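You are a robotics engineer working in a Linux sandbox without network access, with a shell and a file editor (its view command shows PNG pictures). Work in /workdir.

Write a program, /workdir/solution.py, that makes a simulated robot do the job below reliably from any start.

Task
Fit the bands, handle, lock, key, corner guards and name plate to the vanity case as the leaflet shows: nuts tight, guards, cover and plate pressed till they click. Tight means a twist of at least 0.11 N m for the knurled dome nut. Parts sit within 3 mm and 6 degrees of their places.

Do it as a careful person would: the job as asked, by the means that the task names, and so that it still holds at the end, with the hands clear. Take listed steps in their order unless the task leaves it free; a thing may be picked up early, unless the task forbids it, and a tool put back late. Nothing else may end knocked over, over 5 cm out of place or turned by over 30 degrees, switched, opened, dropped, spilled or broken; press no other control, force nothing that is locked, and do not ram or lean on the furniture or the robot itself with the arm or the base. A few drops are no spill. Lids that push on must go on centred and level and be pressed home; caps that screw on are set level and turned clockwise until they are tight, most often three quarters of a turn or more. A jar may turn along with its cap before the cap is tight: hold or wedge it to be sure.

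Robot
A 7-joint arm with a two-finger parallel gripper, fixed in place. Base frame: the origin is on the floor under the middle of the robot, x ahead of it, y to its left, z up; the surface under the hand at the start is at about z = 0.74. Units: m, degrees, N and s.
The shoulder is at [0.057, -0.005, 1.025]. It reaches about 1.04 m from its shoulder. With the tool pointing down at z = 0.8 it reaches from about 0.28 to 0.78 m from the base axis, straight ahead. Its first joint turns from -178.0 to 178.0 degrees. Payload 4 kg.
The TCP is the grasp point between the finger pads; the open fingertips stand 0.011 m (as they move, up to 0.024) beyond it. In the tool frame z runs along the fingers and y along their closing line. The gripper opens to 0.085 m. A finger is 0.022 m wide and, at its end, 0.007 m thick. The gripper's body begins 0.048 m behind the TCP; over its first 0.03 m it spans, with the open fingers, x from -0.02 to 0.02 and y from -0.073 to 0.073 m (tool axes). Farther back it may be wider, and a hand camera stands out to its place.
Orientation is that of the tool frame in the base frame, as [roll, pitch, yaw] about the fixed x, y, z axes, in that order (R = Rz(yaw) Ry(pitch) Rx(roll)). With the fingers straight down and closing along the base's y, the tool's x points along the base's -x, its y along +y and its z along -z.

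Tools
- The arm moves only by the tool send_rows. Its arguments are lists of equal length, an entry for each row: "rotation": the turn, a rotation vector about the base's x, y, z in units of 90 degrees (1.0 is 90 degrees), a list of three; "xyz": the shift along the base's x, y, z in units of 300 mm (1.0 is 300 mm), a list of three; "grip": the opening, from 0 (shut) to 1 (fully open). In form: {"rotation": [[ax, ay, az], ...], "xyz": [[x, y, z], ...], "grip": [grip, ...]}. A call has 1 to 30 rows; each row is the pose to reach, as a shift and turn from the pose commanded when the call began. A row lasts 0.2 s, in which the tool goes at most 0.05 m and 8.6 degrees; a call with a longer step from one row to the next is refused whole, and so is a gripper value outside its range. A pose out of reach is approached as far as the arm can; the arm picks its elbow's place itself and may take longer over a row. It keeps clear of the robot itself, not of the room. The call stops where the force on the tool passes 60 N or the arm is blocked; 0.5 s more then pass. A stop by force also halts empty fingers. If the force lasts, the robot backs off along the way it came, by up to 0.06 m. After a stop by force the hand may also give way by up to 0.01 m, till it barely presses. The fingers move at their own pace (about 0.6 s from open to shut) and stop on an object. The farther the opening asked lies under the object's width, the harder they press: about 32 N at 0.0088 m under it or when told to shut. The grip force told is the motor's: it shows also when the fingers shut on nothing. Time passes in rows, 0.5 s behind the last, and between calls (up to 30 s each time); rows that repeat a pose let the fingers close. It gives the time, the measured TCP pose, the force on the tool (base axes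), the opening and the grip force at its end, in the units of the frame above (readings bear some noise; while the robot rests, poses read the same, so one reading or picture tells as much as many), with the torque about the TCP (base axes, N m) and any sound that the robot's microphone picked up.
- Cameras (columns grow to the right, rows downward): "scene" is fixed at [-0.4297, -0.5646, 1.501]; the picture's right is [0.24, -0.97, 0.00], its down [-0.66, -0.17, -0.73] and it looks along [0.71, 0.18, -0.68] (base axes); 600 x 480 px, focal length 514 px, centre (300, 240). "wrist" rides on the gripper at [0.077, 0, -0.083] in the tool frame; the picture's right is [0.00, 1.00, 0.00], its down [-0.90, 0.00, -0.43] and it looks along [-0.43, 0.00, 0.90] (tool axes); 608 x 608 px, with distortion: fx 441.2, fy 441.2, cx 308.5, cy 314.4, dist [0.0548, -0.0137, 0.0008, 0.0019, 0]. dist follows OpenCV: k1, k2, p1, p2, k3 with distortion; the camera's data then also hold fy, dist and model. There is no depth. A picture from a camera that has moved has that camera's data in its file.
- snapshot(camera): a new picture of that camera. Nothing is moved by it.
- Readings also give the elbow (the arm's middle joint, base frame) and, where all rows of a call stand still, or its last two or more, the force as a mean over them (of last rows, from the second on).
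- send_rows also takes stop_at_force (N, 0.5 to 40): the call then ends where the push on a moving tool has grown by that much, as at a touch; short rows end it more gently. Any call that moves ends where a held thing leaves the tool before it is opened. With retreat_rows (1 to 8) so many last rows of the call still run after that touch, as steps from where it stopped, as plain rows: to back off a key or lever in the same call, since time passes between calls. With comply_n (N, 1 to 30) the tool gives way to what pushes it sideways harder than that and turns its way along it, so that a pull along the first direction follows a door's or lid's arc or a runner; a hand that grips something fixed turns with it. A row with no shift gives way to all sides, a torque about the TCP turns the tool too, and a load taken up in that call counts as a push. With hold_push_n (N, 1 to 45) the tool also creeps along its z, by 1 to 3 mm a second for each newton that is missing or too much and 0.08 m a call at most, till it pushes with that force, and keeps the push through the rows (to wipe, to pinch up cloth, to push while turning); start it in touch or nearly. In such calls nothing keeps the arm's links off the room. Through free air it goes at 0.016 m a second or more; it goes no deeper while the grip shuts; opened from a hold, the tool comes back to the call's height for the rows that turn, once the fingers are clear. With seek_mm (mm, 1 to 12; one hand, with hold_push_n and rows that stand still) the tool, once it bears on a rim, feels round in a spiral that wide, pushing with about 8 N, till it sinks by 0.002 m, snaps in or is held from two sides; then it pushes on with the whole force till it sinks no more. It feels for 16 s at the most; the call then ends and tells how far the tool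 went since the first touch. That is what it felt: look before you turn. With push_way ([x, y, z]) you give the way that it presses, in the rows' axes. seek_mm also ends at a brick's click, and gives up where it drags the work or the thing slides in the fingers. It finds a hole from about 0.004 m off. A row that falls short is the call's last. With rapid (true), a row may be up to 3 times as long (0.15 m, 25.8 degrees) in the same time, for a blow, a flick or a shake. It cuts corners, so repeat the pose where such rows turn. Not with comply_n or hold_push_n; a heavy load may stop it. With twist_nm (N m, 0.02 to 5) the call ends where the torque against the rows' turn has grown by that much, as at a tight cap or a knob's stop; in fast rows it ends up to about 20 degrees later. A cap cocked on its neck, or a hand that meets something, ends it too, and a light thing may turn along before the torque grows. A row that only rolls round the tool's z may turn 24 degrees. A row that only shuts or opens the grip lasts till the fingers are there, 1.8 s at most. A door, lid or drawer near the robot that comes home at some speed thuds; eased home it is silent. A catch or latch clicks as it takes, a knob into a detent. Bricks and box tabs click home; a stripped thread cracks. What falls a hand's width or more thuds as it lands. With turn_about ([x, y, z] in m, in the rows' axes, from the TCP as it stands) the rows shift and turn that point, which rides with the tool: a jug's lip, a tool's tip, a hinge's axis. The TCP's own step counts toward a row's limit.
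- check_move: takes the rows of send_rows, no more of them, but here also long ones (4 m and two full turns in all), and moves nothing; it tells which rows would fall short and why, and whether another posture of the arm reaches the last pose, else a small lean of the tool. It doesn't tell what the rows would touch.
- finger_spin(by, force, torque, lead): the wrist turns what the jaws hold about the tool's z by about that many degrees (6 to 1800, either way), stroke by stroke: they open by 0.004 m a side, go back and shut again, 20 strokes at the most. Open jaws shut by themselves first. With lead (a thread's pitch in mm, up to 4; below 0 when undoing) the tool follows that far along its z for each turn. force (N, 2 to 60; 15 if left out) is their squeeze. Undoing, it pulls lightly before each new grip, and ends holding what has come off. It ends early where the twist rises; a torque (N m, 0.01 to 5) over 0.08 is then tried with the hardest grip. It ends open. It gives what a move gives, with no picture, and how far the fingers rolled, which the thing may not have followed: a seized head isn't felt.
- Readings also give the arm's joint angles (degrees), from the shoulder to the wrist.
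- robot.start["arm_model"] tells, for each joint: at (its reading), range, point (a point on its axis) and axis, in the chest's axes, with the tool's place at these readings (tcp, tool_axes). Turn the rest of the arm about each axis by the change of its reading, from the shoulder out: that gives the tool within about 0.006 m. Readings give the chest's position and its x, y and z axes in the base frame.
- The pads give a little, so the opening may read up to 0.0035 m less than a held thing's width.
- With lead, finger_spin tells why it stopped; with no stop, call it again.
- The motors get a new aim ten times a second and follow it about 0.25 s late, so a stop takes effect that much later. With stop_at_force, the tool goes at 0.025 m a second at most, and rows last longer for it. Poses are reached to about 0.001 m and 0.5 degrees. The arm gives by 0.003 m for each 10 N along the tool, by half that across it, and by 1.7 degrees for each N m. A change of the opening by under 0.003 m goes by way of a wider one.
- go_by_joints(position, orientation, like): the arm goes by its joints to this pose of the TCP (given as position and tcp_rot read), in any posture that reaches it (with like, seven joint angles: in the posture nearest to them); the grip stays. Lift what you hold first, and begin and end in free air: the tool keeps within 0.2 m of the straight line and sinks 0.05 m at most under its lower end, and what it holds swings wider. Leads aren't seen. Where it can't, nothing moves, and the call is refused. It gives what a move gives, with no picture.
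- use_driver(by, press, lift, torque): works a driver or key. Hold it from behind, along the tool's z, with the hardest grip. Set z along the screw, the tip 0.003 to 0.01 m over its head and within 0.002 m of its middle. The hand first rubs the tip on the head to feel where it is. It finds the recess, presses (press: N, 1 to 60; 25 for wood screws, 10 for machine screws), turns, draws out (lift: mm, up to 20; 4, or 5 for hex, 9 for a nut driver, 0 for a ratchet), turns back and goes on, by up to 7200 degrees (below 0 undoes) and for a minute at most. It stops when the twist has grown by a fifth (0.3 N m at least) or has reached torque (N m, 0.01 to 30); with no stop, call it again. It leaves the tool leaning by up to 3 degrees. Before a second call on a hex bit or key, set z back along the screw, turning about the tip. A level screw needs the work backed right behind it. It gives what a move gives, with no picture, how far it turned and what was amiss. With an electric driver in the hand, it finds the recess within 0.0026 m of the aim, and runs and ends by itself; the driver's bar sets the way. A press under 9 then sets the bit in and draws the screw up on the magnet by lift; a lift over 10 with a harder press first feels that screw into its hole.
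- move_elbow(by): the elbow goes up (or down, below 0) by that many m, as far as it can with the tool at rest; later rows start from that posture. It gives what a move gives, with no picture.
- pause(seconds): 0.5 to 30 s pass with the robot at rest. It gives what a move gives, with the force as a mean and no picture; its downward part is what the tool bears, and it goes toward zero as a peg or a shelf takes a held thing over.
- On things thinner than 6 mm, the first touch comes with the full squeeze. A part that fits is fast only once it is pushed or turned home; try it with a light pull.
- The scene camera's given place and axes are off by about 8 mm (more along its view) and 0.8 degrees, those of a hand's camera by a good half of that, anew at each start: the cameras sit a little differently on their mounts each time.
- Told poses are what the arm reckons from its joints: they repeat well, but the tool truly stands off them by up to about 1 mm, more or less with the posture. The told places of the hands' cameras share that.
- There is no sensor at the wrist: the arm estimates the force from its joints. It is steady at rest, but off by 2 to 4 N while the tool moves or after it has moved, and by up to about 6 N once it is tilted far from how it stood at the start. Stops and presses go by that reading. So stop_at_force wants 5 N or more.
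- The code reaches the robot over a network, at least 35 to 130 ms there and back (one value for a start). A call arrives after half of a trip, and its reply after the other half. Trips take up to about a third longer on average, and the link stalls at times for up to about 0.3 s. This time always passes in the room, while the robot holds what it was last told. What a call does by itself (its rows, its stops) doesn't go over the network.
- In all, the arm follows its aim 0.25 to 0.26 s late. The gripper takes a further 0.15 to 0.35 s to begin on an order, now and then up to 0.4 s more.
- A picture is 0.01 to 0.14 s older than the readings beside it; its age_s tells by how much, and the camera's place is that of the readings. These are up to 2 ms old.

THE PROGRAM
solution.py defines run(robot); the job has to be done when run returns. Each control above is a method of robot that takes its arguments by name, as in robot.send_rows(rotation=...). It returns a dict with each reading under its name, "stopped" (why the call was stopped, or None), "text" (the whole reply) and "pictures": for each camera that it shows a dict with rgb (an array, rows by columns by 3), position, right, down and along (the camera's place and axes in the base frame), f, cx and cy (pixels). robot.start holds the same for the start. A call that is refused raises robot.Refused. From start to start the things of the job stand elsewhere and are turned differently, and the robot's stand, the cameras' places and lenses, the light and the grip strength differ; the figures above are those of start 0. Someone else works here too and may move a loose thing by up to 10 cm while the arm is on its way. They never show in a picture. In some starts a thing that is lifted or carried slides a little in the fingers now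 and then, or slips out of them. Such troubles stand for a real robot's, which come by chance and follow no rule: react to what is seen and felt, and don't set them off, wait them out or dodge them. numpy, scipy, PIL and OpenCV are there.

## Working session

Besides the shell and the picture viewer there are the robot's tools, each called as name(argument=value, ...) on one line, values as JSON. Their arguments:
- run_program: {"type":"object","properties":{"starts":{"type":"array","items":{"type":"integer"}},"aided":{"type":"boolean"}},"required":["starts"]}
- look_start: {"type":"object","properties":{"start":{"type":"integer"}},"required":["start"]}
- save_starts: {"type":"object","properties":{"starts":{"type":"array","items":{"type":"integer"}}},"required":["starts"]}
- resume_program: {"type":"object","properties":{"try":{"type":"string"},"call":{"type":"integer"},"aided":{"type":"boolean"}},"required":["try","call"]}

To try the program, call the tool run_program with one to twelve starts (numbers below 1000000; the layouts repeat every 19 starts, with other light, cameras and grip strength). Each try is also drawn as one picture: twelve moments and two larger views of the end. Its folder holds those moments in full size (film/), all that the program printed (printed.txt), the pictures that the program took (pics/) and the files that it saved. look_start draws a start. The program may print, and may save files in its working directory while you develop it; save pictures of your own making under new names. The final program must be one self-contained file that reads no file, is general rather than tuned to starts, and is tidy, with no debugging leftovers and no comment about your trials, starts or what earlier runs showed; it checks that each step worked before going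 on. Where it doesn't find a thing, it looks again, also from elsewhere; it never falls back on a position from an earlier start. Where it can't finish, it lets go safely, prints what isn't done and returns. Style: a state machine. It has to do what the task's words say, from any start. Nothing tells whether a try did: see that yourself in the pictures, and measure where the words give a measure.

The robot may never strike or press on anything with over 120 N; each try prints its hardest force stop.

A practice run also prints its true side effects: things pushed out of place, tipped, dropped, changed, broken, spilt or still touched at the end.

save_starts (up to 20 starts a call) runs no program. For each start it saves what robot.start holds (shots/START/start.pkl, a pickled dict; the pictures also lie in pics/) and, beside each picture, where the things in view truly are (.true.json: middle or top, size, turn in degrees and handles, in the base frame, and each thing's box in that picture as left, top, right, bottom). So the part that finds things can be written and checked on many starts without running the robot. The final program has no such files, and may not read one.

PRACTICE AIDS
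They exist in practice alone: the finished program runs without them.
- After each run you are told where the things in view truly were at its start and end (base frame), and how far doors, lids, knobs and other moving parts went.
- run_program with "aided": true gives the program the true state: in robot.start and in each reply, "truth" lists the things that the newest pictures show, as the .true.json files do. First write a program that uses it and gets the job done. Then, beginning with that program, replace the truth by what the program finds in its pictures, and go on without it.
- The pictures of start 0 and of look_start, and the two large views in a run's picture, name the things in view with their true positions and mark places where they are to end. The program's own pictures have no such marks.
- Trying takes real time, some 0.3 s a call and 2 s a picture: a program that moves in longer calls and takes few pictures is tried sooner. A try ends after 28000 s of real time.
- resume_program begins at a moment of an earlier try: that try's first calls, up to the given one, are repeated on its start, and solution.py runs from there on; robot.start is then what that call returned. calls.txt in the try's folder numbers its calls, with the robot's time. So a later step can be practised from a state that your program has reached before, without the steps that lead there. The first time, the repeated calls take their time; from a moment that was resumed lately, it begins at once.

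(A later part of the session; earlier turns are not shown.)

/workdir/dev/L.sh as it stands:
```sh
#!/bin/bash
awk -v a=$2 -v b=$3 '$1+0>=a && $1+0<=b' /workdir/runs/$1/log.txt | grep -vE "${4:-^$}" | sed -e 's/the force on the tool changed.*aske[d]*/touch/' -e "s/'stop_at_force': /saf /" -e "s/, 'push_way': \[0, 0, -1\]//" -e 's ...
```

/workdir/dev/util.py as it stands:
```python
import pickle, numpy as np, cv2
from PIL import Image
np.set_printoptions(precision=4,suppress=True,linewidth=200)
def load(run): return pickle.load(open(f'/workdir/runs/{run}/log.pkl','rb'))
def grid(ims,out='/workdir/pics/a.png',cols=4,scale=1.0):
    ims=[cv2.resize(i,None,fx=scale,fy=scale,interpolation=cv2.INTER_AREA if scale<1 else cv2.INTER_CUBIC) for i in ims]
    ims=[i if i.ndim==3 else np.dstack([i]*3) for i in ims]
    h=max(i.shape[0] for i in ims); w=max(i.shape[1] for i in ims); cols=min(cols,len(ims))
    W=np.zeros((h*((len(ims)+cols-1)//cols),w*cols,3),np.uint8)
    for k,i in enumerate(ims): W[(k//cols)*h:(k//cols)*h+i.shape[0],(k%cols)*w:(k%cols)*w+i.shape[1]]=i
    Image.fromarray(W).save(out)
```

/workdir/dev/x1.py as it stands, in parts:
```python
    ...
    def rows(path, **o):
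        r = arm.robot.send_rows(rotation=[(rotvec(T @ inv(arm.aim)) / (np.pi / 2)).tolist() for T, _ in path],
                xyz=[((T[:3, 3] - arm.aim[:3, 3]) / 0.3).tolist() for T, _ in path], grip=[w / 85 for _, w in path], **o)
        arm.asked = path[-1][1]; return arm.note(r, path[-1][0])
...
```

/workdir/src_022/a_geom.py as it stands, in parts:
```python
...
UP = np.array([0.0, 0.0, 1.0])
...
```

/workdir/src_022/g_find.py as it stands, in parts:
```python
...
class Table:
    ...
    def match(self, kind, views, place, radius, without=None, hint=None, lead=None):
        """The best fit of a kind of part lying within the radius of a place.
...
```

run_program(starts=[10,17,18,1,3,9,5,13,12,0,2,4], aided=true)

```text
start 10: the program ran to its end; ended at 2388 s after 1336 calls; force stops 0; side effects: vc band on the floor; picture: runs/022_start10/film.png
truly, at the start (base frame, m): red vanity case middle [0.416, -0.416, 0.794], turned -135.0 degrees; tan leather band middle [0.602, 0.013, 0.76], turned -123.0 degrees; tan leather band middle [0.569, -0.037, 0.76], turned -123.0 degrees; tan leather handle middle [0.419, -0.062, 0.752], turned 40.0 degrees; brass handle bridge middle [0.591, -0.216, 0.764], turned 173.0 degrees; brass handle bridge middle [0.266, -0.172, 0.746], turned -134.0 degrees; steel lock barrel middle [0.289, -0.362, 0.75], turned -144.0 degrees; small case key middle [0.042, -0.58, 0.767], turned -132.0 degrees; steel handle saddle middle [0.686, -0.107, 0.762], turned -123.0 degrees; steel handle saddle middle [0.716, -0.061, 0.762], turned -123.0 degrees; brass corner guard middle [0.193, -0.161, 0.749], turned -117.0 degrees; brass corner guard middle [0.315, -0.551, 0.756], turned 82.0 degrees; knurled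 dome nut middle [0.204, -0.466, 0.757], turned -70.0 degrees; knurled dome nut middle [-0.001, -0.419, 0.757], turned 136.0 degrees; knurled dome nut middle [0.004, -0.702, 0.748], turned 61.0 degrees; knurled dome nut middle [0.286, -0.709, 0.748], turned -46.0 degrees
truly, at the end (base frame, m): red vanity case middle [0.402, -0.404, 0.794], turned -129.0 degrees; tan leather band middle [0.445, -0.35, 0.827], turned 51.0 degrees; tan leather handle middle [0.399, -0.408, 0.858], turned 52.0 degrees; brass handle bridge middle [0.446, -0.351, 0.852], turned -131.0 degrees; brass handle bridge middle [0.357, -0.459, 0.837], turned -129.0 degrees; steel lock barrel middle [0.289, -0.362, 0.75], turned -144.0 degrees; small case key middle [0.041, -0.579, 0.767], turned -132.0 degrees; steel handle saddle middle [0.446, -0.35, 0.833], turned -129.0 degrees; steel handle saddle middle [0.445, -0.349, 0.841], turned 51.0 degrees; brass corner guard middle [0.193, -0.161, 0.749], turned -117.0 degrees; brass corner guard middle [0.315, -0.551, 0.756], turned 82.0 degrees; knurled dome nut middle [0.204, -0.466, 0.757], turned -70.0 degrees; knurled dome nut middle [0.209, -0.234, 0.749], turned -30.0 degrees; knurled dome nut middle [0.435, -0.333, 0.858], turned 63.0 degrees; knurled dome nut middle [0.286, -0.709, 0.748], turned -46.0 degrees; name plate middle [0.168, -0.538, 0.761], turned -132.0 degrees
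mode B
Giving up: a band is not to be seen.
Giving up: the saddle does not go in.
Giving up: the handle does not go in.
Giving up: the bridge cannot be fitted as it is held.
Giving up: the nut cannot be fitted as it is held.

start 17: the program ran to its end; ended at 1285 s after 751 calls; force stops 0; side effects: none; picture: runs/022_start17/film.png
truly, at the start (base frame, m): red vanity case middle [0.551, -0.003, 0.794], turned 15.0 degrees; tan leather band middle [0.416, 0.368, 0.76], turned -90.0 degrees; tan leather band middle [0.416, 0.308, 0.76], turned -90.0 degrees; tan leather handle middle [0.322, 0.148, 0.77], turned 79.0 degrees; brass handle bridge middle [0.657, 0.239, 0.746], turned -155.0 degrees; brass handle bridge middle [0.462, 0.45, 0.746], turned -61.0 degrees; steel lock barrel middle [0.485, -0.159, 0.75], turned 110.0 degrees; small case key middle [0.439, -0.44, 0.767], turned -90.0 degrees; steel handle saddle middle [0.552, 0.313, 0.762], turned -90.0 degrees; steel handle saddle middle [0.552, 0.368, 0.762], turned -90.0 degrees; brass corner guard middle [0.458, -0.4, 0.758], turned 4.0 degrees; brass corner guard middle [0.609, -0.525, 0.749], turned 149.0 degrees; knurled dome nut middle [0.537, -0.589, 0.748], turned 149.0 degrees; knurled dome nut middle [0.38, -0.158, 0.748], turned 73.0 degrees; knurled dome nut middle [0.531, -0.191, 0.748], turned 109.0 degrees; knurled dome nut middle [0.636, -0.15, 0.748], turned -1.0 degrees
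truly, at the end (base frame, m): red vanity case middle [0.548, -0.004, 0.794], turned 15.0 degrees; tan leather band middle [0.466, -0.228, 0.751], turned -36.0 degrees; tan leather band middle [0.288, 0.57, 0.742], turned 51.0 degrees; tan leather handle middle [0.548, -0.004, 0.852], turned 15.0 degrees; brass handle bridge middle [0.481, -0.022, 0.839], turned -165.0 degrees; brass handle bridge middle [0.48, -0.023, 0.852], turned -162.0 degrees; steel lock barrel middle [0.485, -0.159, 0.75], turned 110.0 degrees; steel handle saddle middle [0.616, 0.014, 0.829], turned 15.0 degrees; steel handle saddle middle [0.481, -0.022, 0.829], turned -165.0 degrees; brass corner guard middle [0.458, -0.4, 0.758], turned 4.0 degrees; brass corner guard middle [0.609, -0.525, 0.749], turned 149.0 degrees; knurled dome nut middle [0.49, 0.37, 0.758], turned 143.0 degrees; knurled dome nut middle [0.409, 0.261, 0.758], turned -1.0 degrees; knurled dome nut middle [0.488, -0.05, 0.856], turned 91.0 degrees; knurled dome nut middle [0.627, -0.288, 0.749], turned 15.0 degrees; name plate middle [0.505, -0.325, 0.761], turned -90.0 degrees
mode B
Giving up: the fingers have missed the band.
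Giving up: the bridge does not go in.
Giving up: the part has slipped out of the fingers.

start 18: the program ran to its end; ended at 1705 s after 932 calls; force stops 0; side effects: none; picture: runs/022_start18/film.png
truly, at the start (base frame, m): red vanity case middle [0.404, -0.322, 0.794], turned 34.0 degrees; tan leather band middle [0.581, 0.067, 0.76], turned -134.0 degrees; tan leather band middle [0.54, 0.024, 0.76], turned -134.0 degrees; tan leather handle middle [0.413, -0.019, 0.769], turned 125.0 degrees; brass handle bridge middle [0.693, 0.076, 0.746], turned 13.0 degrees; brass handle bridge middle [0.602, -0.126, 0.764], turned -134.0 degrees; steel lock barrel middle [0.337, -0.55, 0.75], turned 179.0 degrees; small case key middle [0.07, -0.551, 0.767], turned -135.0 degrees; steel handle saddle middle [0.641, -0.068, 0.762], turned -134.0 degrees; steel handle saddle middle [0.679, -0.028, 0.762], turned -134.0 degrees; brass corner guard middle [0.246, -0.391, 0.755], turned 121.0 degrees; brass corner guard middle [0.075, -0.661, 0.749], turned 126.0 degrees; knurled dome nut middle [0.185, -0.661, 0.757], turned -75.0 degrees; knurled dome nut middle [0.342, -0.615, 0.748], turned -103.0 degrees; knurled dome nut middle [0.151, -0.294, 0.748], turned 93.0 degrees; knurled dome nut middle [0.477, -0.498, 0.748], turned 139.0 degrees
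truly, at the end (base frame, m): red vanity case middle [0.404, -0.322, 0.794], turned 34.0 degrees; tan leather band middle [0.581, 0.067, 0.76], turned -134.0 degrees; tan leather band middle [0.54, 0.024, 0.76], turned -134.0 degrees; tan leather handle middle [0.413, -0.019, 0.769], turned 125.0 degrees; brass handle bridge middle [0.693, 0.076, 0.746], turned 13.0 degrees; brass handle bridge middle [0.602, -0.126, 0.764], turned -134.0 degrees; steel handle saddle middle [0.641, -0.068, 0.762], turned -134.0 degrees; steel handle saddle middle [0.679, -0.028, 0.762], turned -134.0 degrees; brass corner guard middle [0.25, -0.34, 0.823], turned 124.0 degrees; brass corner guard middle [0.477, -0.185, 0.823], turned 34.0 degrees; knurled dome nut middle [0.185, -0.661, 0.757], turned -75.0 degrees; knurled dome nut middle [0.151, -0.294, 0.748], turned 93.0 degrees; name plate middle [0.235, -0.45, 0.752], turned -136.0 degrees; brass corner guard middle [0.332, -0.46, 0.823], turned -146.0 degrees; brass lock cover middle [0.434, -0.365, 0.842], turned 35.0 degrees; brass fittings board middle [0.13, -0.504, 0.755], turned -135.0 degrees
mode A
Giving up: a lock barrel is not to be seen.
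Giving up: there is no way to take the name plate.
Giving up: the lock cover does not go in.
Giving up: a key is not to be seen.

start 1: the program ran to its end; ended at 1277 s after 742 calls; force stops 0; side effects: none; picture: runs/022_start1/film.png
truly, at the start (base frame, m): red vanity case middle [0.451, -0.451, 0.794], turned -135.0 degrees; tan leather band middle [0.699, -0.07, 0.76], turned -131.0 degrees; tan leather band middle [0.659, -0.115, 0.76], turned -131.0 degrees; tan leather handle middle [0.294, -0.24, 0.764], turned -20.0 degrees; brass handle bridge middle [0.765, -0.308, 0.755], turned 67.0 degrees; brass handle bridge middle [0.531, -0.127, 0.756], turned -114.0 degrees; steel lock barrel middle [0.006, -0.735, 0.75], turned -77.0 degrees; small case key middle [0.07, -0.621, 0.767], turned -135.0 degrees; steel handle saddle middle [0.765, -0.201, 0.762], turned -131.0 degrees; steel handle saddle middle [0.801, -0.159, 0.762], turned -131.0 degrees; brass corner guard middle [0.21, -0.417, 0.749], turned -165.0 degrees; brass corner guard middle [0.19, -0.544, 0.758], turned 123.0 degrees; knurled dome nut middle [0.253, -0.382, 0.748], turned -157.0 degrees; knurled dome nut middle [0.354, -0.809, 0.748], turned 77.0 degrees; knurled dome nut middle [-0.051, -0.627, 0.748], turned 147.0 degrees; knurled dome nut middle [0.064, -0.584, 0.757], turned 48.0 degrees
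truly, at the end (base frame, m): red vanity case middle [0.451, -0.451, 0.794], turned -135.0 degrees; tan leather band middle [0.699, -0.07, 0.76], turned -131.0 degrees; tan leather band middle [0.659, -0.115, 0.76], turned -131.0 degrees; tan leather handle middle [0.294, -0.24, 0.764], turned -20.0 degrees; brass handle bridge middle [0.765, -0.308, 0.755], turned 67.0 degrees; steel lock barrel middle [0.412, -0.411, 0.835], turned -135.0 degrees; steel handle saddle middle [0.765, -0.201, 0.762], turned -131.0 degrees; steel handle saddle middle [0.801, -0.159, 0.762], turned -131.0 degrees; brass corner guard middle [0.303, -0.497, 0.824], turned 135.0 degrees; knurled dome nut middle [0.253, -0.382, 0.748], turned -157.0 degrees; knurled dome nut middle [0.354, -0.809, 0.748], turned 77.0 degrees; knurled dome nut middle [-0.051, -0.627, 0.748], turned 147.0 degrees; knurled dome nut middle [0.063, -0.585, 0.757], turned 49.0 degrees; name plate middle [0.489, -0.489, 0.83], turned -135.0 degrees; brass corner guard middle [0.322, -0.438, 0.756], turned -53.0 degrees; brass corner guard middle [0.497, -0.303, 0.823], turned 45.0 degrees
mode A
Giving up: the corner guard is not where it was.
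Giving up: the name plate has been moved.
Giving up: the key is not where it was.

start 3: the program ran to its end; ended at 1255 s after 732 calls; force stops 0; side effects: none; picture: runs/022_start3/film.png
truly, at the start (base frame, m): red vanity case middle [0.524, 0.002, 0.794], turned 10.0 degrees; tan leather band middle [0.387, 0.405, 0.76], turned -91.0 degrees; tan leather band middle [0.386, 0.345, 0.76], turned -91.0 degrees; tan leather handle middle [0.645, 0.259, 0.764], turned 77.0 degrees; brass handle bridge middle [0.458, 0.199, 0.76], turned -101.0 degrees; brass handle bridge middle [0.258, 0.199, 0.746], turned -175.0 degrees; steel lock barrel middle [0.382, -0.33, 0.759], turned -98.0 degrees; small case key middle [0.439, -0.34, 0.767], turned -90.0 degrees; steel handle saddle middle [0.522, 0.348, 0.762], turned -91.0 degrees; steel handle saddle middle [0.523, 0.403, 0.762], turned -91.0 degrees; brass corner guard middle [0.287, -0.231, 0.753], turned 128.0 degrees; brass corner guard middle [0.283, -0.026, 0.749], turned 144.0 degrees; knurled dome nut middle [0.325, -0.433, 0.748], turned -6.0 degrees; knurled dome nut middle [0.705, -0.191, 0.748], turned -74.0 degrees; knurled dome nut middle [0.527, -0.368, 0.757], turned 28.0 degrees; knurled dome nut middle [0.642, -0.163, 0.748], turned 146.0 degrees
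truly, at the end (base frame, m): red vanity case middle [0.524, 0.002, 0.794], turned 10.0 degrees; tan leather band middle [0.387, 0.405, 0.76], turned -91.0 degrees; tan leather band middle [0.386, 0.345, 0.76], turned -91.0 degrees; brass handle bridge middle [0.458, 0.199, 0.76], turned -101.0 degrees; brass handle bridge middle [0.258, 0.199, 0.746], turned -175.0 degrees; steel lock barrel middle [0.533, -0.053, 0.835], turned 10.0 degrees; small case key middle [0.478, -0.245, 0.75], turned -55.0 degrees; steel handle saddle middle [0.522, 0.348, 0.762], turned -91.0 degrees; steel handle saddle middle [0.523, 0.403, 0.762], turned -91.0 degrees; brass corner guard middle [0.401, -0.093, 0.823], turned -170.0 degrees; brass corner guard middle [0.672, -0.046, 0.823], turned -80.0 degrees; knurled dome nut middle [0.325, -0.433, 0.748], turned -6.0 degrees; knurled dome nut middle [0.705, -0.191, 0.748], turned -74.0 degrees; knurled dome nut middle [0.527, -0.368, 0.757], turned 28.0 degrees; knurled dome nut middle [0.642, -0.163, 0.748], turned 146.0 degrees; name plate middle [0.515, 0.055, 0.829], turned -170.0 degrees
mode A
Giving up: a lock barrel is not to be seen.
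Giving up: there is no way to take the key.

start 9: the program ran to its end; ended at 1318 s after 762 calls; force stops 0; side effects: none; picture: runs/022_start9/film.png
truly, at the start (base frame, m): red vanity case middle [0.458, 0.171, 0.794], turned 20.0 degrees; tan leather band middle [0.38, 0.62, 0.76], turned -89.0 degrees; tan leather band middle [0.381, 0.56, 0.76], turned -89.0 degrees; tan leather handle middle [0.626, 0.528, 0.764], turned -95.0 degrees; brass handle bridge middle [0.429, 0.339, 0.746], turned -102.0 degrees; brass handle bridge middle [0.598, 0.382, 0.746], turned 147.0 degrees; steel lock barrel middle [0.673, 0.241, 0.75], turned 96.0 degrees; small case key middle [0.425, -0.201, 0.767], turned -94.0 degrees; steel handle saddle middle [0.517, 0.567, 0.762], turned -89.0 degrees; steel handle saddle middle [0.516, 0.622, 0.762], turned -89.0 degrees; brass corner guard middle [0.374, -0.272, 0.75], turned 17.0 degrees; brass corner guard middle [0.547, -0.305, 0.756], turned -62.0 degrees; knurled dome nut middle [0.72, 0.027, 0.748], turned 167.0 degrees; knurled dome nut middle [0.322, -0.233, 0.757], turned -17.0 degrees; knurled dome nut middle [0.451, -0.278, 0.749], turned 128.0 degrees; knurled dome nut middle [0.439, -0.327, 0.748], turned 141.0 degrees
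truly, at the end (base frame, m): red vanity case middle [0.458, 0.171, 0.794], turned 20.0 degrees; tan leather band middle [0.38, 0.62, 0.76], turned -89.0 degrees; tan leather band middle [0.381, 0.56, 0.76], turned -89.0 degrees; tan leather handle middle [0.626, 0.528, 0.764], turned -95.0 degrees; brass handle bridge middle [0.429, 0.339, 0.746], turned -102.0 degrees; brass handle bridge middle [0.598, 0.382, 0.746], turned 147.0 degrees; steel lock barrel middle [0.478, 0.118, 0.835], turned -160.0 degrees; small case key middle [0.478, 0.118, 0.853], turned -161.0 degrees; steel handle saddle middle [0.517, 0.567, 0.762], turned -89.0 degrees; steel handle saddle middle [0.516, 0.622, 0.762], turned -89.0 degrees; brass corner guard middle [0.562, 0.287, 0.823], turned 20.0 degrees; brass corner guard middle [0.304, 0.191, 0.823], turned 111.0 degrees; knurled dome nut middle [0.72, 0.027, 0.748], turned 167.0 degrees; knurled dome nut middle [0.321, -0.232, 0.757], turned -17.0 degrees; knurled dome nut middle [0.451, -0.278, 0.749], turned 128.0 degrees; knurled dome nut middle [0.439, -0.327, 0.748], turned 141.0 degrees
mode A
Giving up: the key is not where it was.

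start 5: the program ran to its end; ended at 1836 s after 1044 calls; force stops 0; side effects: none; picture: runs/022_start5/film.png
truly, at the start (base frame, m): red vanity case middle [0.338, -0.342, 0.794], turned -52.0 degrees; tan leather band middle [0.73, -0.026, 0.76], turned -132.0 degrees; tan leather band middle [0.689, -0.07, 0.76], turned -132.0 degrees; tan leather handle middle [0.56, -0.191, 0.775], turned 88.0 degrees; brass handle bridge middle [0.583, -0.327, 0.746], turned -57.0 degrees; brass handle bridge middle [0.751, 0.038, 0.751], turned -19.0 degrees; steel lock barrel middle [-0.039, -0.59, 0.75], turned -42.0 degrees; small case key middle [0.105, -0.586, 0.767], turned -135.0 degrees; steel handle saddle middle [0.793, -0.159, 0.762], turned -132.0 degrees; steel handle saddle middle [0.83, -0.118, 0.762], turned -132.0 degrees; brass corner guard middle [0.03, -0.429, 0.749], turned 31.0 degrees; brass corner guard middle [0.058, -0.649, 0.749], turned 180.0 degrees; knurled dome nut middle [0.171, -0.674, 0.757], turned 141.0 degrees; knurled dome nut middle [0.403, -0.627, 0.748], turned 68.0 degrees; knurled dome nut middle [0.191, -0.645, 0.757], turned -140.0 degrees; knurled dome nut middle [-0.02, -0.467, 0.748], turned -90.0 degrees
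truly, at the end (base frame, m): red vanity case middle [0.338, -0.342, 0.794], turned -52.0 degrees; tan leather band middle [0.73, -0.026, 0.76], turned -132.0 degrees; tan leather band middle [0.689, -0.07, 0.76], turned -132.0 degrees; tan leather handle middle [0.56, -0.191, 0.775], turned 88.0 degrees; brass handle bridge middle [0.583, -0.327, 0.746], turned -57.0 degrees; brass handle bridge middle [0.751, 0.038, 0.751], turned -19.0 degrees; steel lock barrel middle [0.294, -0.377, 0.835], turned -52.0 degrees; small case key middle [0.295, -0.376, 0.853], turned -52.0 degrees; steel handle saddle middle [0.793, -0.159, 0.762], turned -132.0 degrees; steel handle saddle middle [0.83, -0.118, 0.762], turned -132.0 degrees; brass corner guard middle [0.411, -0.128, 0.749], turned -2.0 degrees; brass corner guard middle [0.196, -0.278, 0.823], turned 128.0 degrees; knurled dome nut middle [0.17, -0.674, 0.757], turned 144.0 degrees; knurled dome nut middle [0.403, -0.627, 0.748], turned 68.0 degrees; knurled dome nut middle [0.186, -0.643, 0.757], turned -144.0 degrees; knurled dome nut middle [-0.02, -0.467, 0.748], turned -90.0 degrees
mode A
Giving up: a lock barrel is not to be seen.
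Giving up: the key is not where it was.

start 13: the program ran to its end; ended at 1719 s after 975 calls; force stops 0; side effects: none; picture: runs/022_start13/film.png
truly, at the start (base frame, m): red vanity case middle [0.421, -0.372, 0.794], turned -58.0 degrees; tan leather band middle [0.618, -0.009, 0.76], turned -144.0 degrees; tan leather band middle [0.57, -0.044, 0.76], turned -144.0 degrees; tan leather handle middle [0.728, -0.257, 0.764], turned 45.0 degrees; brass handle bridge middle [0.802, -0.036, 0.746], turned 170.0 degrees; brass handle bridge middle [0.452, -0.173, 0.746], turned -139.0 degrees; steel lock barrel middle [0.153, -0.306, 0.75], turned -61.0 degrees; small case key middle [0.106, -0.593, 0.767], turned -136.0 degrees; steel handle saddle middle [0.654, -0.151, 0.762], turned -144.0 degrees; steel handle saddle middle [0.699, -0.118, 0.762], turned -144.0 degrees; brass corner guard middle [0.299, -0.428, 0.755], turned 36.0 degrees; brass corner guard middle [0.32, -0.617, 0.753], turned -90.0 degrees; knurled dome nut middle [0.195, -0.695, 0.757], turned 175.0 degrees; knurled dome nut middle [0.47, -0.711, 0.748], turned 13.0 degrees; knurled dome nut middle [0.32, -0.797, 0.748], turned 129.0 degrees; knurled dome nut middle [0.438, -0.749, 0.748], turned -15.0 degrees
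truly, at the end (base frame, m): red vanity case middle [0.421, -0.372, 0.794], turned -58.0 degrees; tan leather band middle [0.618, -0.009, 0.76], turned -144.0 degrees; tan leather band middle [0.57, -0.044, 0.76], turned -144.0 degrees; tan leather handle middle [0.728, -0.257, 0.764], turned 45.0 degrees; brass handle bridge middle [0.802, -0.036, 0.746], turned 170.0 degrees; brass handle bridge middle [0.446, -0.166, 0.746], turned -139.0 degrees; steel lock barrel middle [0.373, -0.402, 0.835], turned -58.0 degrees; small case key middle [0.372, -0.403, 0.853], turned -58.0 degrees; steel handle saddle middle [0.654, -0.151, 0.762], turned -144.0 degrees; steel handle saddle middle [0.699, -0.118, 0.762], turned -144.0 degrees; brass corner guard middle [0.556, -0.45, 0.823], turned -57.0 degrees; brass corner guard middle [0.409, -0.218, 0.823], turned 32.0 degrees; knurled dome nut middle [0.195, -0.695, 0.757], turned 175.0 degrees; knurled dome nut middle [0.47, -0.711, 0.748], turned 13.0 degrees; knurled dome nut middle [0.32, -0.797, 0.748], turned 129.0 degrees; knurled dome nut middle [0.438, -0.749, 0.748], turned -15.0 degrees
mode A
Giving up: a lock barrel is not to be seen.
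Giving up: the name plate is not where it was.
Giving up: the lock cover does not go in.
Giving up: a key is not to be seen.

start 12: the program ran to its end; ended at 1347 s after 744 calls; force stops 0; side effects: vc band on the floor; picture: runs/022_start12/film.png
truly, at the start (base frame, m): red vanity case middle [0.487, -0.416, 0.794], turned -135.0 degrees; tan leather band middle [0.638, 0.005, 0.76], turned -129.0 degrees; tan leather band middle [0.6, -0.041, 0.76], turned -129.0 degrees; tan leather handle middle [0.691, -0.294, 0.774], turned 126.0 degrees; brass handle bridge middle [0.315, -0.285, 0.746], turned -80.0 degrees; brass handle bridge middle [0.441, -0.213, 0.746], turned 148.0 degrees; steel lock barrel middle [0.193, -0.299, 0.75], turned -68.0 degrees; small case key middle [0.105, -0.586, 0.767], turned -135.0 degrees; steel handle saddle middle [0.709, -0.123, 0.762], turned -129.0 degrees; steel handle saddle middle [0.744, -0.08, 0.762], turned -129.0 degrees; brass corner guard middle [0.335, -0.658, 0.749], turned -61.0 degrees; brass corner guard middle [-0.034, -0.493, 0.749], turned 112.0 degrees; knurled dome nut middle [0.51, -0.232, 0.748], turned 7.0 degrees; knurled dome nut middle [0.13, -0.312, 0.748], turned 146.0 degrees; knurled dome nut middle [0.094, -0.338, 0.748], turned 121.0 degrees; knurled dome nut middle [0.04, -0.419, 0.748], turned -133.0 degrees
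truly, at the end (base frame, m): red vanity case middle [0.487, -0.415, 0.794], turned -135.0 degrees; tan leather band middle [0.6, -0.041, 0.76], turned -129.0 degrees; tan leather handle middle [0.49, -0.413, 0.852], turned -135.0 degrees; brass handle bridge middle [0.437, -0.465, 0.839], turned -134.0 degrees; brass handle bridge middle [0.536, -0.365, 0.839], turned -135.0 degrees; steel lock barrel middle [0.193, -0.299, 0.75], turned -68.0 degrees; small case key middle [0.105, -0.586, 0.767], turned -135.0 degrees; steel handle saddle middle [0.437, -0.465, 0.829], turned -135.0 degrees; steel handle saddle middle [0.536, -0.367, 0.829], turned -135.0 degrees; brass corner guard middle [0.335, -0.658, 0.749], turned -61.0 degrees; brass corner guard middle [-0.034, -0.493, 0.749], turned 112.0 degrees; knurled dome nut middle [0.51, -0.232, 0.748], turned 7.0 degrees; knurled dome nut middle [0.13, -0.312, 0.748], turned 146.0 degrees; knurled dome nut middle [0.094, -0.338, 0.748], turned 121.0 degrees; knurled dome nut middle [0.516, -0.346, 0.853], turned -152.0 degrees; name plate middle [0.234, -0.551, 0.761], turned -135.0 degrees
mode B
Giving up: a band is not to be seen.

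start 0: the program ran to its end; ended at 2574 s after 1504 calls; force stops 0; side effects: vc band on the floor; picture: runs/022_start0/film.png
truly, at the start (base frame, m): red vanity case middle [0.362, -0.481, 0.794], turned 133.0 degrees; tan leather band middle [0.578, -0.041, 0.76], turned -134.0 degrees; tan leather band middle [0.536, -0.084, 0.76], turned -134.0 degrees; tan leather handle middle [0.523, -0.237, 0.776], turned -94.0 degrees; brass handle bridge middle [0.408, -0.174, 0.755], turned 136.0 degrees; brass handle bridge middle [0.541, -0.404, 0.746], turned -10.0 degrees; steel lock barrel middle [0.184, -0.348, 0.75], turned 37.0 degrees; small case key middle [0.035, -0.657, 0.767], turned -135.0 degrees; steel handle saddle middle [0.638, -0.175, 0.762], turned -134.0 degrees; steel handle saddle middle [0.676, -0.135, 0.762], turned -134.0 degrees; brass corner guard middle [0.062, -0.728, 0.758], turned 48.0 degrees; brass corner guard middle [0.045, -0.56, 0.758], turned -107.0 degrees; knurled dome nut middle [0.225, -0.315, 0.748], turned -155.0 degrees; knurled dome nut middle [0.335, -0.631, 0.748], turned -154.0 degrees; knurled dome nut middle [0.268, -0.81, 0.748], turned -62.0 degrees; knurled dome nut middle [0.219, -0.504, 0.748], turned 176.0 degrees
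truly, at the end (base frame, m): red vanity case middle [0.362, -0.481, 0.794], turned 133.0 degrees; tan leather band middle [0.567, 0.216, 0.002], turned -159.0 degrees; tan leather band middle [0.619, 0.192, 0.742], turned 5.0 degrees; tan leather handle middle [0.341, -0.502, 0.836], turned -47.0 degrees; brass handle bridge middle [0.669, 0.032, 0.746], turned 81.0 degrees; steel lock barrel middle [0.184, -0.348, 0.75], turned 37.0 degrees; small case key middle [0.035, -0.657, 0.767], turned -135.0 degrees; steel handle saddle middle [0.313, -0.43, 0.829], turned 133.0 degrees; brass corner guard middle [0.062, -0.728, 0.758], turned 48.0 degrees; brass corner guard middle [0.045, -0.56, 0.758], turned -107.0 degrees; knurled dome nut middle [0.12, -0.539, 0.757], turned 133.0 degrees; knurled dome nut middle [0.549, -0.07, 0.757], turned 40.0 degrees; knurled dome nut middle [0.599, 0.07, 0.748], turned -2.0 degrees; knurled dome nut middle [0.459, -0.309, 0.748], turned -100.0 degrees; name plate middle [0.163, -0.622, 0.761], turned -135.0 degrees; brass corner guard middle [0.258, -0.705, 0.749], turned 132.0 degrees
mode B
Giving up: the band is not where it was.
Giving up: the handle has been moved.
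Giving up: the bridge does not go in.
Giving up: there is no way to take the nut.

start 2: the program ran to its end; ended at 1974 s after 1128 calls; force stops 1, the hardest at 60 N; side effects: vc band on the floor; vc band on the floor; picture: runs/022_start2/film.png
truly, at the start (base frame, m): red vanity case middle [0.522, -0.38, 0.794], turned -135.0 degrees; tan leather band middle [0.655, 0.084, 0.76], turned -131.0 degrees; tan leather band middle [0.616, 0.039, 0.76], turned -131.0 degrees; tan leather handle middle [0.47, -0.098, 0.77], turned 35.0 degrees; brass handle bridge middle [0.728, -0.195, 0.746], turned 121.0 degrees; brass handle bridge middle [0.491, -0.206, 0.746], turned 170.0 degrees; steel lock barrel middle [0.274, -0.23, 0.75], turned 76.0 degrees; steel handle saddle middle [0.722, -0.046, 0.762], turned -131.0 degrees; steel handle saddle middle [0.758, -0.004, 0.762], turned -131.0 degrees; brass corner guard middle [0.267, -0.54, 0.758], turned -57.0 degrees; brass corner guard middle [0.167, -0.66, 0.749], turned 96.0 degrees; knurled dome nut middle [0.169, -0.536, 0.757], turned -146.0 degrees; knurled dome nut middle [0.081, -0.516, 0.757], turned 6.0 degrees; knurled dome nut middle [0.195, -0.443, 0.757], turned -97.0 degrees; knurled dome nut middle [0.147, -0.471, 0.757], turned -15.0 degrees; name plate middle [0.251, -0.483, 0.761], turned -133.0 degrees
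truly, at the end (base frame, m): red vanity case middle [0.522, -0.38, 0.794], turned -135.0 degrees; tan leather band middle [-0.168, -0.527, 0.002], turned -94.0 degrees; tan leather handle middle [0.641, -0.206, 0.748], turned -28.0 degrees; brass handle bridge middle [0.571, -0.331, 0.839], turned -135.0 degrees; brass handle bridge middle [0.472, -0.429, 0.839], turned -135.0 degrees; steel lock barrel middle [0.274, -0.23, 0.75], turned 76.0 degrees; steel handle saddle middle [0.571, -0.33, 0.829], turned -135.0 degrees; steel handle saddle middle [0.472, -0.429, 0.829], turned 45.0 degrees; brass corner guard middle [0.267, -0.54, 0.758], turned -57.0 degrees; brass corner guard middle [0.167, -0.66, 0.749], turned 96.0 degrees; knurled dome nut middle [0.552, -0.311, 0.853], turned -153.0 degrees; knurled dome nut middle [0.081, -0.516, 0.757], turned 6.0 degrees; knurled dome nut middle [0.195, -0.443, 0.757], turned -97.0 degrees; knurled dome nut middle [0.518, -0.31, 0.833], turned -23.0 degrees; name plate middle [0.251, -0.483, 0.761], turned -133.0 degrees; brass corner guard middle [0.038, -0.57, 0.749], turned -36.0 degrees
mode B
Giving up: the band is not where it was.
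Giving up: a handle is not to be seen.

start 4: the program ran to its end; ended at 1739 s after 938 calls; force stops 0; side effects: none; picture: runs/022_start4/film.png
truly, at the start (base frame, m): red vanity case middle [0.428, -0.512, 0.794], turned -129.0 degrees; tan leather band middle [0.626, -0.059, 0.76], turned -136.0 degrees; tan leather band middle [0.583, -0.101, 0.76], turned -136.0 degrees; tan leather handle middle [0.674, -0.267, 0.774], turned -34.0 degrees; brass handle bridge middle [0.32, -0.186, 0.746], turned 169.0 degrees; brass handle bridge middle [0.434, -0.283, 0.746], turned 72.0 degrees; steel lock barrel middle [0.056, -0.838, 0.75], turned -78.0 degrees; small case key middle [0.025, -0.662, 0.767], turned -132.0 degrees; steel handle saddle middle [0.682, -0.195, 0.762], turned -136.0 degrees; steel handle saddle middle [0.721, -0.156, 0.762], turned -136.0 degrees; brass corner guard middle [0.266, -0.715, 0.749], turned 163.0 degrees; brass corner guard middle [0.215, -0.356, 0.749], turned -109.0 degrees; knurled dome nut middle [0.127, -0.69, 0.757], turned 130.0 degrees; knurled dome nut middle [0.191, -0.457, 0.748], turned -27.0 degrees; knurled dome nut middle [0.152, -0.756, 0.757], turned 104.0 degrees; knurled dome nut middle [0.257, -0.415, 0.748], turned 140.0 degrees
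truly, at the end (base frame, m): red vanity case middle [0.423, -0.51, 0.794], turned -128.0 degrees; tan leather band middle [0.382, -0.566, 0.827], turned 52.0 degrees; tan leather band middle [0.466, -0.455, 0.827], turned -128.0 degrees; tan leather handle middle [0.421, -0.511, 0.859], turned -127.0 degrees; brass handle bridge middle [0.466, -0.456, 0.851], turned 52.0 degrees; brass handle bridge middle [0.38, -0.566, 0.84], turned -128.0 degrees; steel lock barrel middle [0.056, -0.838, 0.75], turned -78.0 degrees; small case key middle [0.024, -0.662, 0.767], turned -132.0 degrees; steel handle saddle middle [0.466, -0.454, 0.841], turned -127.0 degrees; steel handle saddle middle [0.467, -0.456, 0.833], turned -127.0 degrees; brass corner guard middle [0.266, -0.715, 0.749], turned 163.0 degrees; brass corner guard middle [0.215, -0.356, 0.749], turned -109.0 degrees; knurled dome nut middle [0.38, -0.44, 0.833], turned -130.0 degrees; knurled dome nut middle [0.399, -0.443, 0.834], turned 109.0 degrees; knurled dome nut middle [0.152, -0.756, 0.757], turned 104.0 degrees; knurled dome nut middle [0.447, -0.438, 0.857], turned 115.0 degrees
mode B
Giving up: the saddle does not go in.
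Giving up: the handle does not go in.
Giving up: the bridge cannot be fitted as it is held.
Giving up: the nut cannot be fitted as it is held.
```

```bash
cd /workdir; python3 - <<'E'
import pickle
C=pickle.load(open('runs/022_start0/calls.pkl','rb'))
t=[c for c in C if c[0]=='snapshot'][30][2]['truth']; print(type(t), len(t)); print(str(t)[:700])
E
cat > dev/drops.py <<'E'
import sys,glob,re,pickle,numpy as np
run=sys.argv[1]; want=sys.argv[2:] ; rows=[]
short={'is not where it was':'nw','is not to be seen':'ns','has been moved':'moved','there is no way to take':'NOWAY','the fingers have missed':'missed','does not go in':'nogo','slipped':'slip','cannot be fitted':'cantfit','does not sit in its place':'notsit','not in the fingers':'nif','does not sit in the fingers':'badheld','met something':'met','is stuck':'stuck','no free way':'noroute','no free place':'noview','not clicked':'noclick'}
for d in sorted(glob.glob(f'/workdir/runs/{run}_start*')):
    cur=None
    for l in open(d+'/log.txt'):
        m=re.match(r'(\d+) (\d+)s (.*)',l)
        if not m: continue
        n,t,x=int(m[1]),int(m[2]),m[3]
        if x.startswith('DROP'):
            if cur: cur[3].append('(redrop)')
            k=re.match(r'DROP (.*?) \[',x)[1]; cur=[k,d.split('start')[1],n,[],t]; rows.append(cur)
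        elif cur:
            if x.startswith('SETBACK') and 'chaos' not in x: cur[3].append(next((v for k,v in short.items() if k in x),x[-30:])+':%d'%n)
            elif x.startswith('== SET_ASIDE'): cur[3].append('aside:%d'%n)
            elif x.startswith('GAVE UP'): cur[3].append('GAVEUP'); cur=None
            elif x.startswith('READY'): cur[3].append('ready:%d'%n)
            elif x.startswith('== CHOOSE') and last.startswith('fitted') or x.startswith('== SCREW'): cur[3].append('OK %ds'%(t-cur[4])); cur=None
        if not x.startswith('  '): last=x
for r in sorted(rows,key=lambda r:r[0]):
    if not want or any(w in r[0] for w in want): print(r[0][-6:],'%s:%d'%(r[1],r[2]),' '.join(r[3]))
E
python3 dev/drops.py 022
```

```text
<class 'list'> 16
[{'name': 'red vanity case', 'centre': [0.362, -0.481, 0.794], 'size': [0.3, 0.17, 0.108], 'yaw': 133.0, 'tilt': 0, 'foot_top_z': [0.74, 0.847]}, {'name': 'tan leather band', 'centre': [0.567, 0.216, 0.002], 'size': [0.028, 0.17, 0.004], 'yaw': -159.0, 'tilt': 0, 'foot_top_z': [0.0, 0.004]}, {'name': 'tan leather band', 'centre': [0.536, -0.084, 0.76], 'size': [0.028, 0.17, 0.004], 'yaw': -134.0, 'tilt': 0, 'foot_top_z': [0.758, 0.762]}, {'name': 'tan leather handle', 'centre': [0.523, -0.237, 0.776], 'size': [0.18, 0.018, 0.051], 'yaw': -94.0, 'tilt': 6, 'foot_top_z': [0.744, 0.809]}, {'name': 'brass handle bridge', 'centre': [0.408, -0.174, 0.755], 'size': [0.02, 0.078, 0.012], 'yaw': 136.
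band 10:267 aside:290 nw:303 aside:323 nw:334 ready:357 OK 162s
band 4:89 ready:115 OK 61s
band 4:137 aside:159 nw:173 aside:191 nw:207 aside:229 nw:247 aside:269 ready:301 OK 309s
bridge 0:606 aside:628 aside:648 aside:666 aside:684 aside:702 aside:720 aside:738 aside:756 NOWAY:767 ready:785 nogo:790 ready:796 nogo:801 ready:807 nogo:812 aside:814 ready:841 nogo:846 GAVEUP
bridge 10:926 ready:954 notsit:965 slip:980 moved:995 ready:1017 OK 160s
bridge 10:1039 slip:1063 aside:1084 slip:1085 aside:1104 ready:1132 nogo:1137 ready:1143 nogo:1148 cantfit:1152 GAVEUP
bridge 12:547 ready:573 OK 51s
bridge 12:600 ready:626 OK 47s
bridge 17:484 ns:516 ready:534 nogo:539 ready:545 nogo:550 ready:556 nogo:560 aside:562 ready:587 nogo:592 GAVEUP
bridge 2:893 ready:918 OK 45s
bridge 2:965 aside:987 ready:1015 OK 103s
bridge 4:599 ready:625 OK 51s
bridge 4:668 aside:687 slip:706 aside:725 cantfit:747 cantfit:750 aside:751 cantfit:774 cantfit:777 GAVEUP
 guard 1:92 ready:120 OK 45s
 guard 1:160 aside:182 ready:210 OK 98s
 guard 1:254 ns:288 ns:314 ns:341 ns:367 nw:393 GAVEUP
 guard 13:71 ready:97 OK 46s
 guard 13:177 aside:197 aside:219 ready:247 OK 157s
 guard 13:279 aside:301 aside:319 ready:354 OK 160s
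 guard 18:75 aside:97 aside:119 ready:145 OK 135s
 guard 18:164 ready:192 OK 52s
 guard 18:234 aside:256 ready:284 OK 116s
 guard 3:75 aside:97 ready:125 OK 107s
 guard 3:146 ready:174 OK 47s
 guard 3:215 aside:235 aside:255 ready:285 OK 133s
 guard 5:93 ready:119 OK 51s
 guard 5:144 aside:166 slip:168 aside:189 ready:217 OK 165s
 guard 5:263 aside:283 ready:313 OK 106s
 guard 9:76 aside:120 ready:148 OK 151s
 guard 9:211 aside:233 nw:248 ready:276 OK 135s
 guard 9:302 ns:344 ready:381 OK 143s
handle 0:403 aside:425 aside:446 ready:474 notsit:486 moved:494 aside:508 ready:539 notsit:551 ready:567 notsit:579 moved:588 GAVEUP
handle 10:812 ready:838 nogo:841 ready:847 nogo:852 ready:858 nogo:863 aside:865 ready:890 nogo:895 ready:901 nogo:906 GAVEUP
handle 12:499 ready:527 OK 53s
handle 17:436 ready:460 OK 40s
handle 2:589 ns:651 ns:706 ns:760 ns:814 ns:868 GAVEUP
handle 4:437 aside:458 aside:480 ready:508 nogo:513 ready:519 nogo:524 ready:530 nogo:535 aside:537 ready:564 nogo:569 ready:575 nogo:580 GAVEUP
key 1:669 nw:682 missed:701 missed:715 missed:731 nw:741 GAVEUP
key 13:810 nw:823 nw:836 nw:869 nw:901 ns:971 GAVEUP
key 18:761 nw:774 nw:785 nw:818 nw:861 ns:929 GAVEUP
key 3:692 nw:705 NOWAY:716 NOWAY:721 NOWAY:726 NOWAY:731 GAVEUP
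key 5:887 nw:900 nw:911 ns:981 nw:1009 nw:1042 GAVEUP
key 9:626 nw:639 nw:672 nw:683 nw:727 nw:760 GAVEUP
barrel 1:406 nw:419 (redrop)
barrel 1:439 aside:461 ready:487 OK 95s
barrel 13:380 ns:414 ns:445 ns:491 ns:517 ns:548 GAVEUP
barrel 18:310 ns:340 ns:362 ns:384 ns:406 ns:428 GAVEUP
barrel 3:311 ns:341 ns:363 ns:385 ns:407 ns:429 GAVEUP
barrel 5:335 ns:400 ns:449 ns:501 ns:540 ns:595 GAVEUP
barrel 9:401 (redrop)
barrel 9:423 ready:451 OK 52s
 cover 1:601 (redrop)
 cover 1:623 ready:649 OK 53s
 cover 13:669 (redrop)
 cover 13:693 aside:713 badheld:717 aside:718 nw:730 cantfit:752 cantfit:755 aside:756 ready:782 nogo:787 GAVEUP
 cover 18:584 nif:588 nif:590 aside:591 nw:602 (redrop)
 cover 18:651 ready:675 nogo:679 ready:685 nogo:690 ready:696 nogo:701 aside:703 ready:727 nogo:732 ready:738 nogo:742 GAVEUP
 cover 3:580 aside:600 (redrop)
 cover 3:621 aside:645 ready:671 OK 106s
 cover 5:818 (redrop)
 cover 5:840 ready:866 OK 53s
 cover 9:554 (redrop)
 cover 9:579 ready:603 OK 37s
 plate 1:512 NOWAY:527 NOWAY:532 nw:537 moved:573 moved:584 GAVEUP
 plate 13:563 (redrop)
 plate 13:588 moved:608 missed:622 missed:638 NOWAY:648 nw:653 GAVEUP
 plate 18:443 aside:463 aside:487 aside:511 (redrop)
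 plate 18:535 NOWAY:548 NOWAY:553 NOWAY:558 NOWAY:563 NOWAY:568 GAVEUP
 plate 3:444 missed:467 aside:486 slip:507 aside:531 ready:557 OK 217s
 plate 5:609 nw:660 nw:702 (redrop)
 plate 5:726 nw:772 ready:794 OK 113s
 plate 9:473 (redrop)
 plate 9:496 ready:522 OK 61s
nut 10:1171 ns:1207 cantfit:1224 (redrop)
nut 10:1227 aside:1249 cantfit:1276 cantfit:1280 aside:1281 cantfit:1303 cantfit:1307 aside:1308 cantfit:1332 GAVEUP
nut 12:667 (redrop)
nut 12:690 aside:711 ready:737 OK 75s
nut 17:615 ns:647 (redrop)
nut 17:663 rm has fallen short of its aim:689 rm has fallen short of its aim:695 cantfit:704 aside:706 slip:724 aside:745 slip:747 GAVEUP
nut 2:1034 (redrop)
nut 2:1061 ns:1097 rm has fallen short of its aim:1114 ready:1120 OK 84s
nut 4:800 ns:830 (redrop)
nut 4:845 ns:879 cantfit:899 cantfit:903 aside:904 cantfit:928 cantfit:932 GAVEUP
saddle 0:236 ready:261 notsit:272 ready:291 OK 90s
saddle 0:356 ready:383 OK 54s
saddle 10:675 ready:699 nogo:704 ready:710 nogo:715 ready:721 nogo:726 aside:728 ready:756 nogo:761 ready:767 nogo:772 GAVEUP
saddle 12:319 ready:346 OK 58s
saddle 12:367 aside:389 moved:409 aside:422 nw:442 nw:453 ready:479 OK 223s
saddle 17:262 ready:292 OK 59s
saddle 17:313 aside:335 slip:360 ready:385 notsit:396 ready:415 OK 170s
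saddle 2:336 ready:362 notsit:373 ready:391 notsit:402 ready:420 OK 112s
saddle 2:439 slip:461 aside:482 slip:483 aside:506 nw:521 ready:568 OK 247s
saddle 4:328 ready:353 nogo:357 ready:363 nogo:368 ready:374 nogo:379 aside:381 ready:404 nogo:409 ready:415 nogo:419 GAVEUP
```

```bash
cd /workdir && for s in 0 2 12 17 10; do echo "-- $s"; grep -E "SETBACK|REFUSED|thud|DROP" runs/022_start$s/log.txt | head -4 | cut -c1-220; done; dev/L.sh 022_start0 44 52 xxx 170
```

```text
-- 0
57 137s    . send_rows 1  w85.1 F [2.4 1.4 0.1] Mz -0.380 z911.2 q 40,63,1,44,39,98,-123  heard=thud
60 140s SETBACK INSPECT band the band is not where it was
108 215s SETBACK SEARCH band a band is not to be seen
139 278s SETBACK INSPECT band the band is not where it was
-- 2
55 132s    . send_rows 3  w32.9 F [-2.8 -0.3 -1. ] Mz 0.010 z863.1 q -75,53,4,72,39,72,-119  heard=thud
62 145s SETBACK INSPECT band the band is not where it was
122 254s SETBACK SEARCH band a band is not to be seen
158 334s SETBACK PICK band the band has been moved
-- 12
68 166s SETBACK PICK band the band has been moved
112 253s    REFUSED go_by_joints it found no way there; nothing moved
128 286s SETBACK INSPECT band the band is not where it was
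163 349s    . send_rows 1  w85.3 F [ 0.3 -0.4 -2.4] Mz -0.030 z962.1 q -92,52,1,42,14,88,79  heard=thud
-- 17
63 145s SETBACK INSPECT band the band is not where it was
121 254s SETBACK INSPECT band the band is not where it was
157 313s SETBACK INSPECT band the band is not where it was
195 379s SETBACK INSPECT band the band is not where it was
-- 10
57 139s    . send_rows 1  w85.1 F [-0.3 -0.4 -1.6] Mz 0.130 z911.2 q 43,66,2,37,39,101,-120  heard=thud
60 142s SETBACK INSPECT band the band is not where it was
122 237s SETBACK SEARCH band a band is not to be seen
153 298s SETBACK INSPECT band the band is not where it was
44 107s    . rows 1  w39.6 F [1.9 1.1 1.2] z793.7 q 20,43,3,121,100,34,22 
45 109s    . rows 5 {saf 8} w39.6 F [1.5 1.4 1.7] z780.3 q 19,46,3,119,103,34,19 
45 109s at grasp [0.35 -0.06 0.15 | -0.0 0.1 -0.2]
46 110s    . rows 1  w28.1 F [1.3 1.1 1.6] z780.2 q 19,46,3,119,103,34,19 
47 112s    . rows 7 {saf 8} w28.1 F [1.3 0.7 0. ] z810.2 q 19,41,4,119,97,33,27 
47 112s == SET_ASIDE band
48 114s    . rows 6  w28.1 F [2.5 0.8 0.2] z971.0 q 14,21,-2,112,62,42,72 
49 127s    . go_by_joints 0  w28.1 F [3.2 1.  0.4] z910.5 q 33,58,0,56,42,91,-120 
50 128s    . rows 2  w28.1 F [2.4 2.  1. ] z868.3 q 33,61,0,57,42,87,-123 
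51 128s held Fit(0.81 1171 [632.8 103.8 860.5 y10.3 t89.4]) [-0.56 -0.10 0.04 | 0.2 -0.1 0.1] alt 0.949 0.910 0.840
52 129s    . rows 1  w28.1 F [ 1.9  0.8 -0.3] z845.3 q 33,63,0,57,42,86,-124 
```

```bash
cd /workdir && for s in 0 2 12 17 10 4; do echo "-- $s"; grep -E "match|grasp band" runs/022_start$s/log.txt | head -2 | cut -c1-170; done; dev/L.sh 022_start0 52 57 xxx 170; cat dev/sh2.py | head -30
```

```text
-- 0
38 93s match band Fit(0.83 1667 [578.7 -40.6 763.5 y-133.8 t179.3])
38 93s grasp band 28.000 [0.0 7.8 -18.6 y90.0 t42.0] 40.000 9.178 inf None [632.5 103.3 825.5 y10.0 t89.4]
-- 2
38 93s match band Fit(0.83 1676 [655.0 85.1 761.5 y-130.5 t179.3])
38 93s grasp band 28.000 [0.0 9.9 -17.6 y90.0 t48.0] 40.000 8.820 inf None [-67.1 -563.0 824.8 y-90.0 t89.4]
-- 12
38 96s match band Fit(0.82 1671 [638.1 5.1 762.5 y-128.8 t176.5])
38 96s grasp band 28.000 [0.0 7.8 -18.6 y90.0 t42.0] 40.000 8.916 inf None [-77.1 -613.0 824.3 y-90.0 t89.4]
-- 17
38 92s match band Fit(0.81 1824 [415.5 307.8 762.0 y-90.1 t178.6])
38 92s grasp band 28.000 [0.0 -7.8 -18.6 y-90.0 t42.0] 40.000 9.367 inf None [369.2 515.6 825.7 y50.1 t88.9]
-- 10
38 93s match band Fit(0.86 1882 [602.3 14.2 763.5 y-123.2 t178.1])
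38 93s grasp band 28.000 [0.0 7.8 -18.6 y90.0 t42.0] 40.000 9.387 inf None [642.5 143.3 826.3 y10.0 t89.4]
-- 4
38 95s match band Fit(0.84 1624 [626.0 -58.7 763.4 y-135.5 t179.4])
38 95s grasp band 28.000 [0.0 7.8 -18.6 y90.0 t42.0] 40.000 8.938 inf None [682.5 73.3 825.5 y10.0 t89.4]
52 129s    . rows 1  w28.1 F [ 1.9  0.8 -0.3] z845.3 q 33,63,0,57,42,86,-124 
53 132s    . rows 13 {saf 5} w28.1 F [1.6 1.3 1. ] z833.3 q 33,64,0,57,42,85,-125 in row 9: touch
54 133s    . rows 1  w32.7 F [2.1 1.4 0.1] z833.3 q 33,64,0,57,42,85,-125 
55 134s    . rows 3  w32.7 F [ 1.6  1.1 -0.4] z856.1 q 35,64,0,53,41,90,-123 
55 134s == INSPECT band
56 135s    . rows 3  w32.7 F [ 2.4  1.4 -0.1] z911.3 q 40,63,1,44,39,98,-123 
57 137s    . rows 1  w85.1 F [2.4 1.4 0.1] z911.2 q 40,63,1,44,39,98,-123  heard=thud
"sh2.py scale run:tag:a:b ..."
from util import *
import sys
k=float(sys.argv[1]); ims=[]
for a in sys.argv[2:]:
    r,tag,lo,hi=a.split(':'); r=r.replace('/','_start')
    ims+=[cv2.imdecode(i,1) for n,t,i in pickle.load(open(f'runs/{r}/shots.pkl','rb')) if int(lo)<=n<=int(hi) and (t in tag.split(',') or tag=='all')]
grid(ims,cols=int(1550/500/k),scale=k)
```

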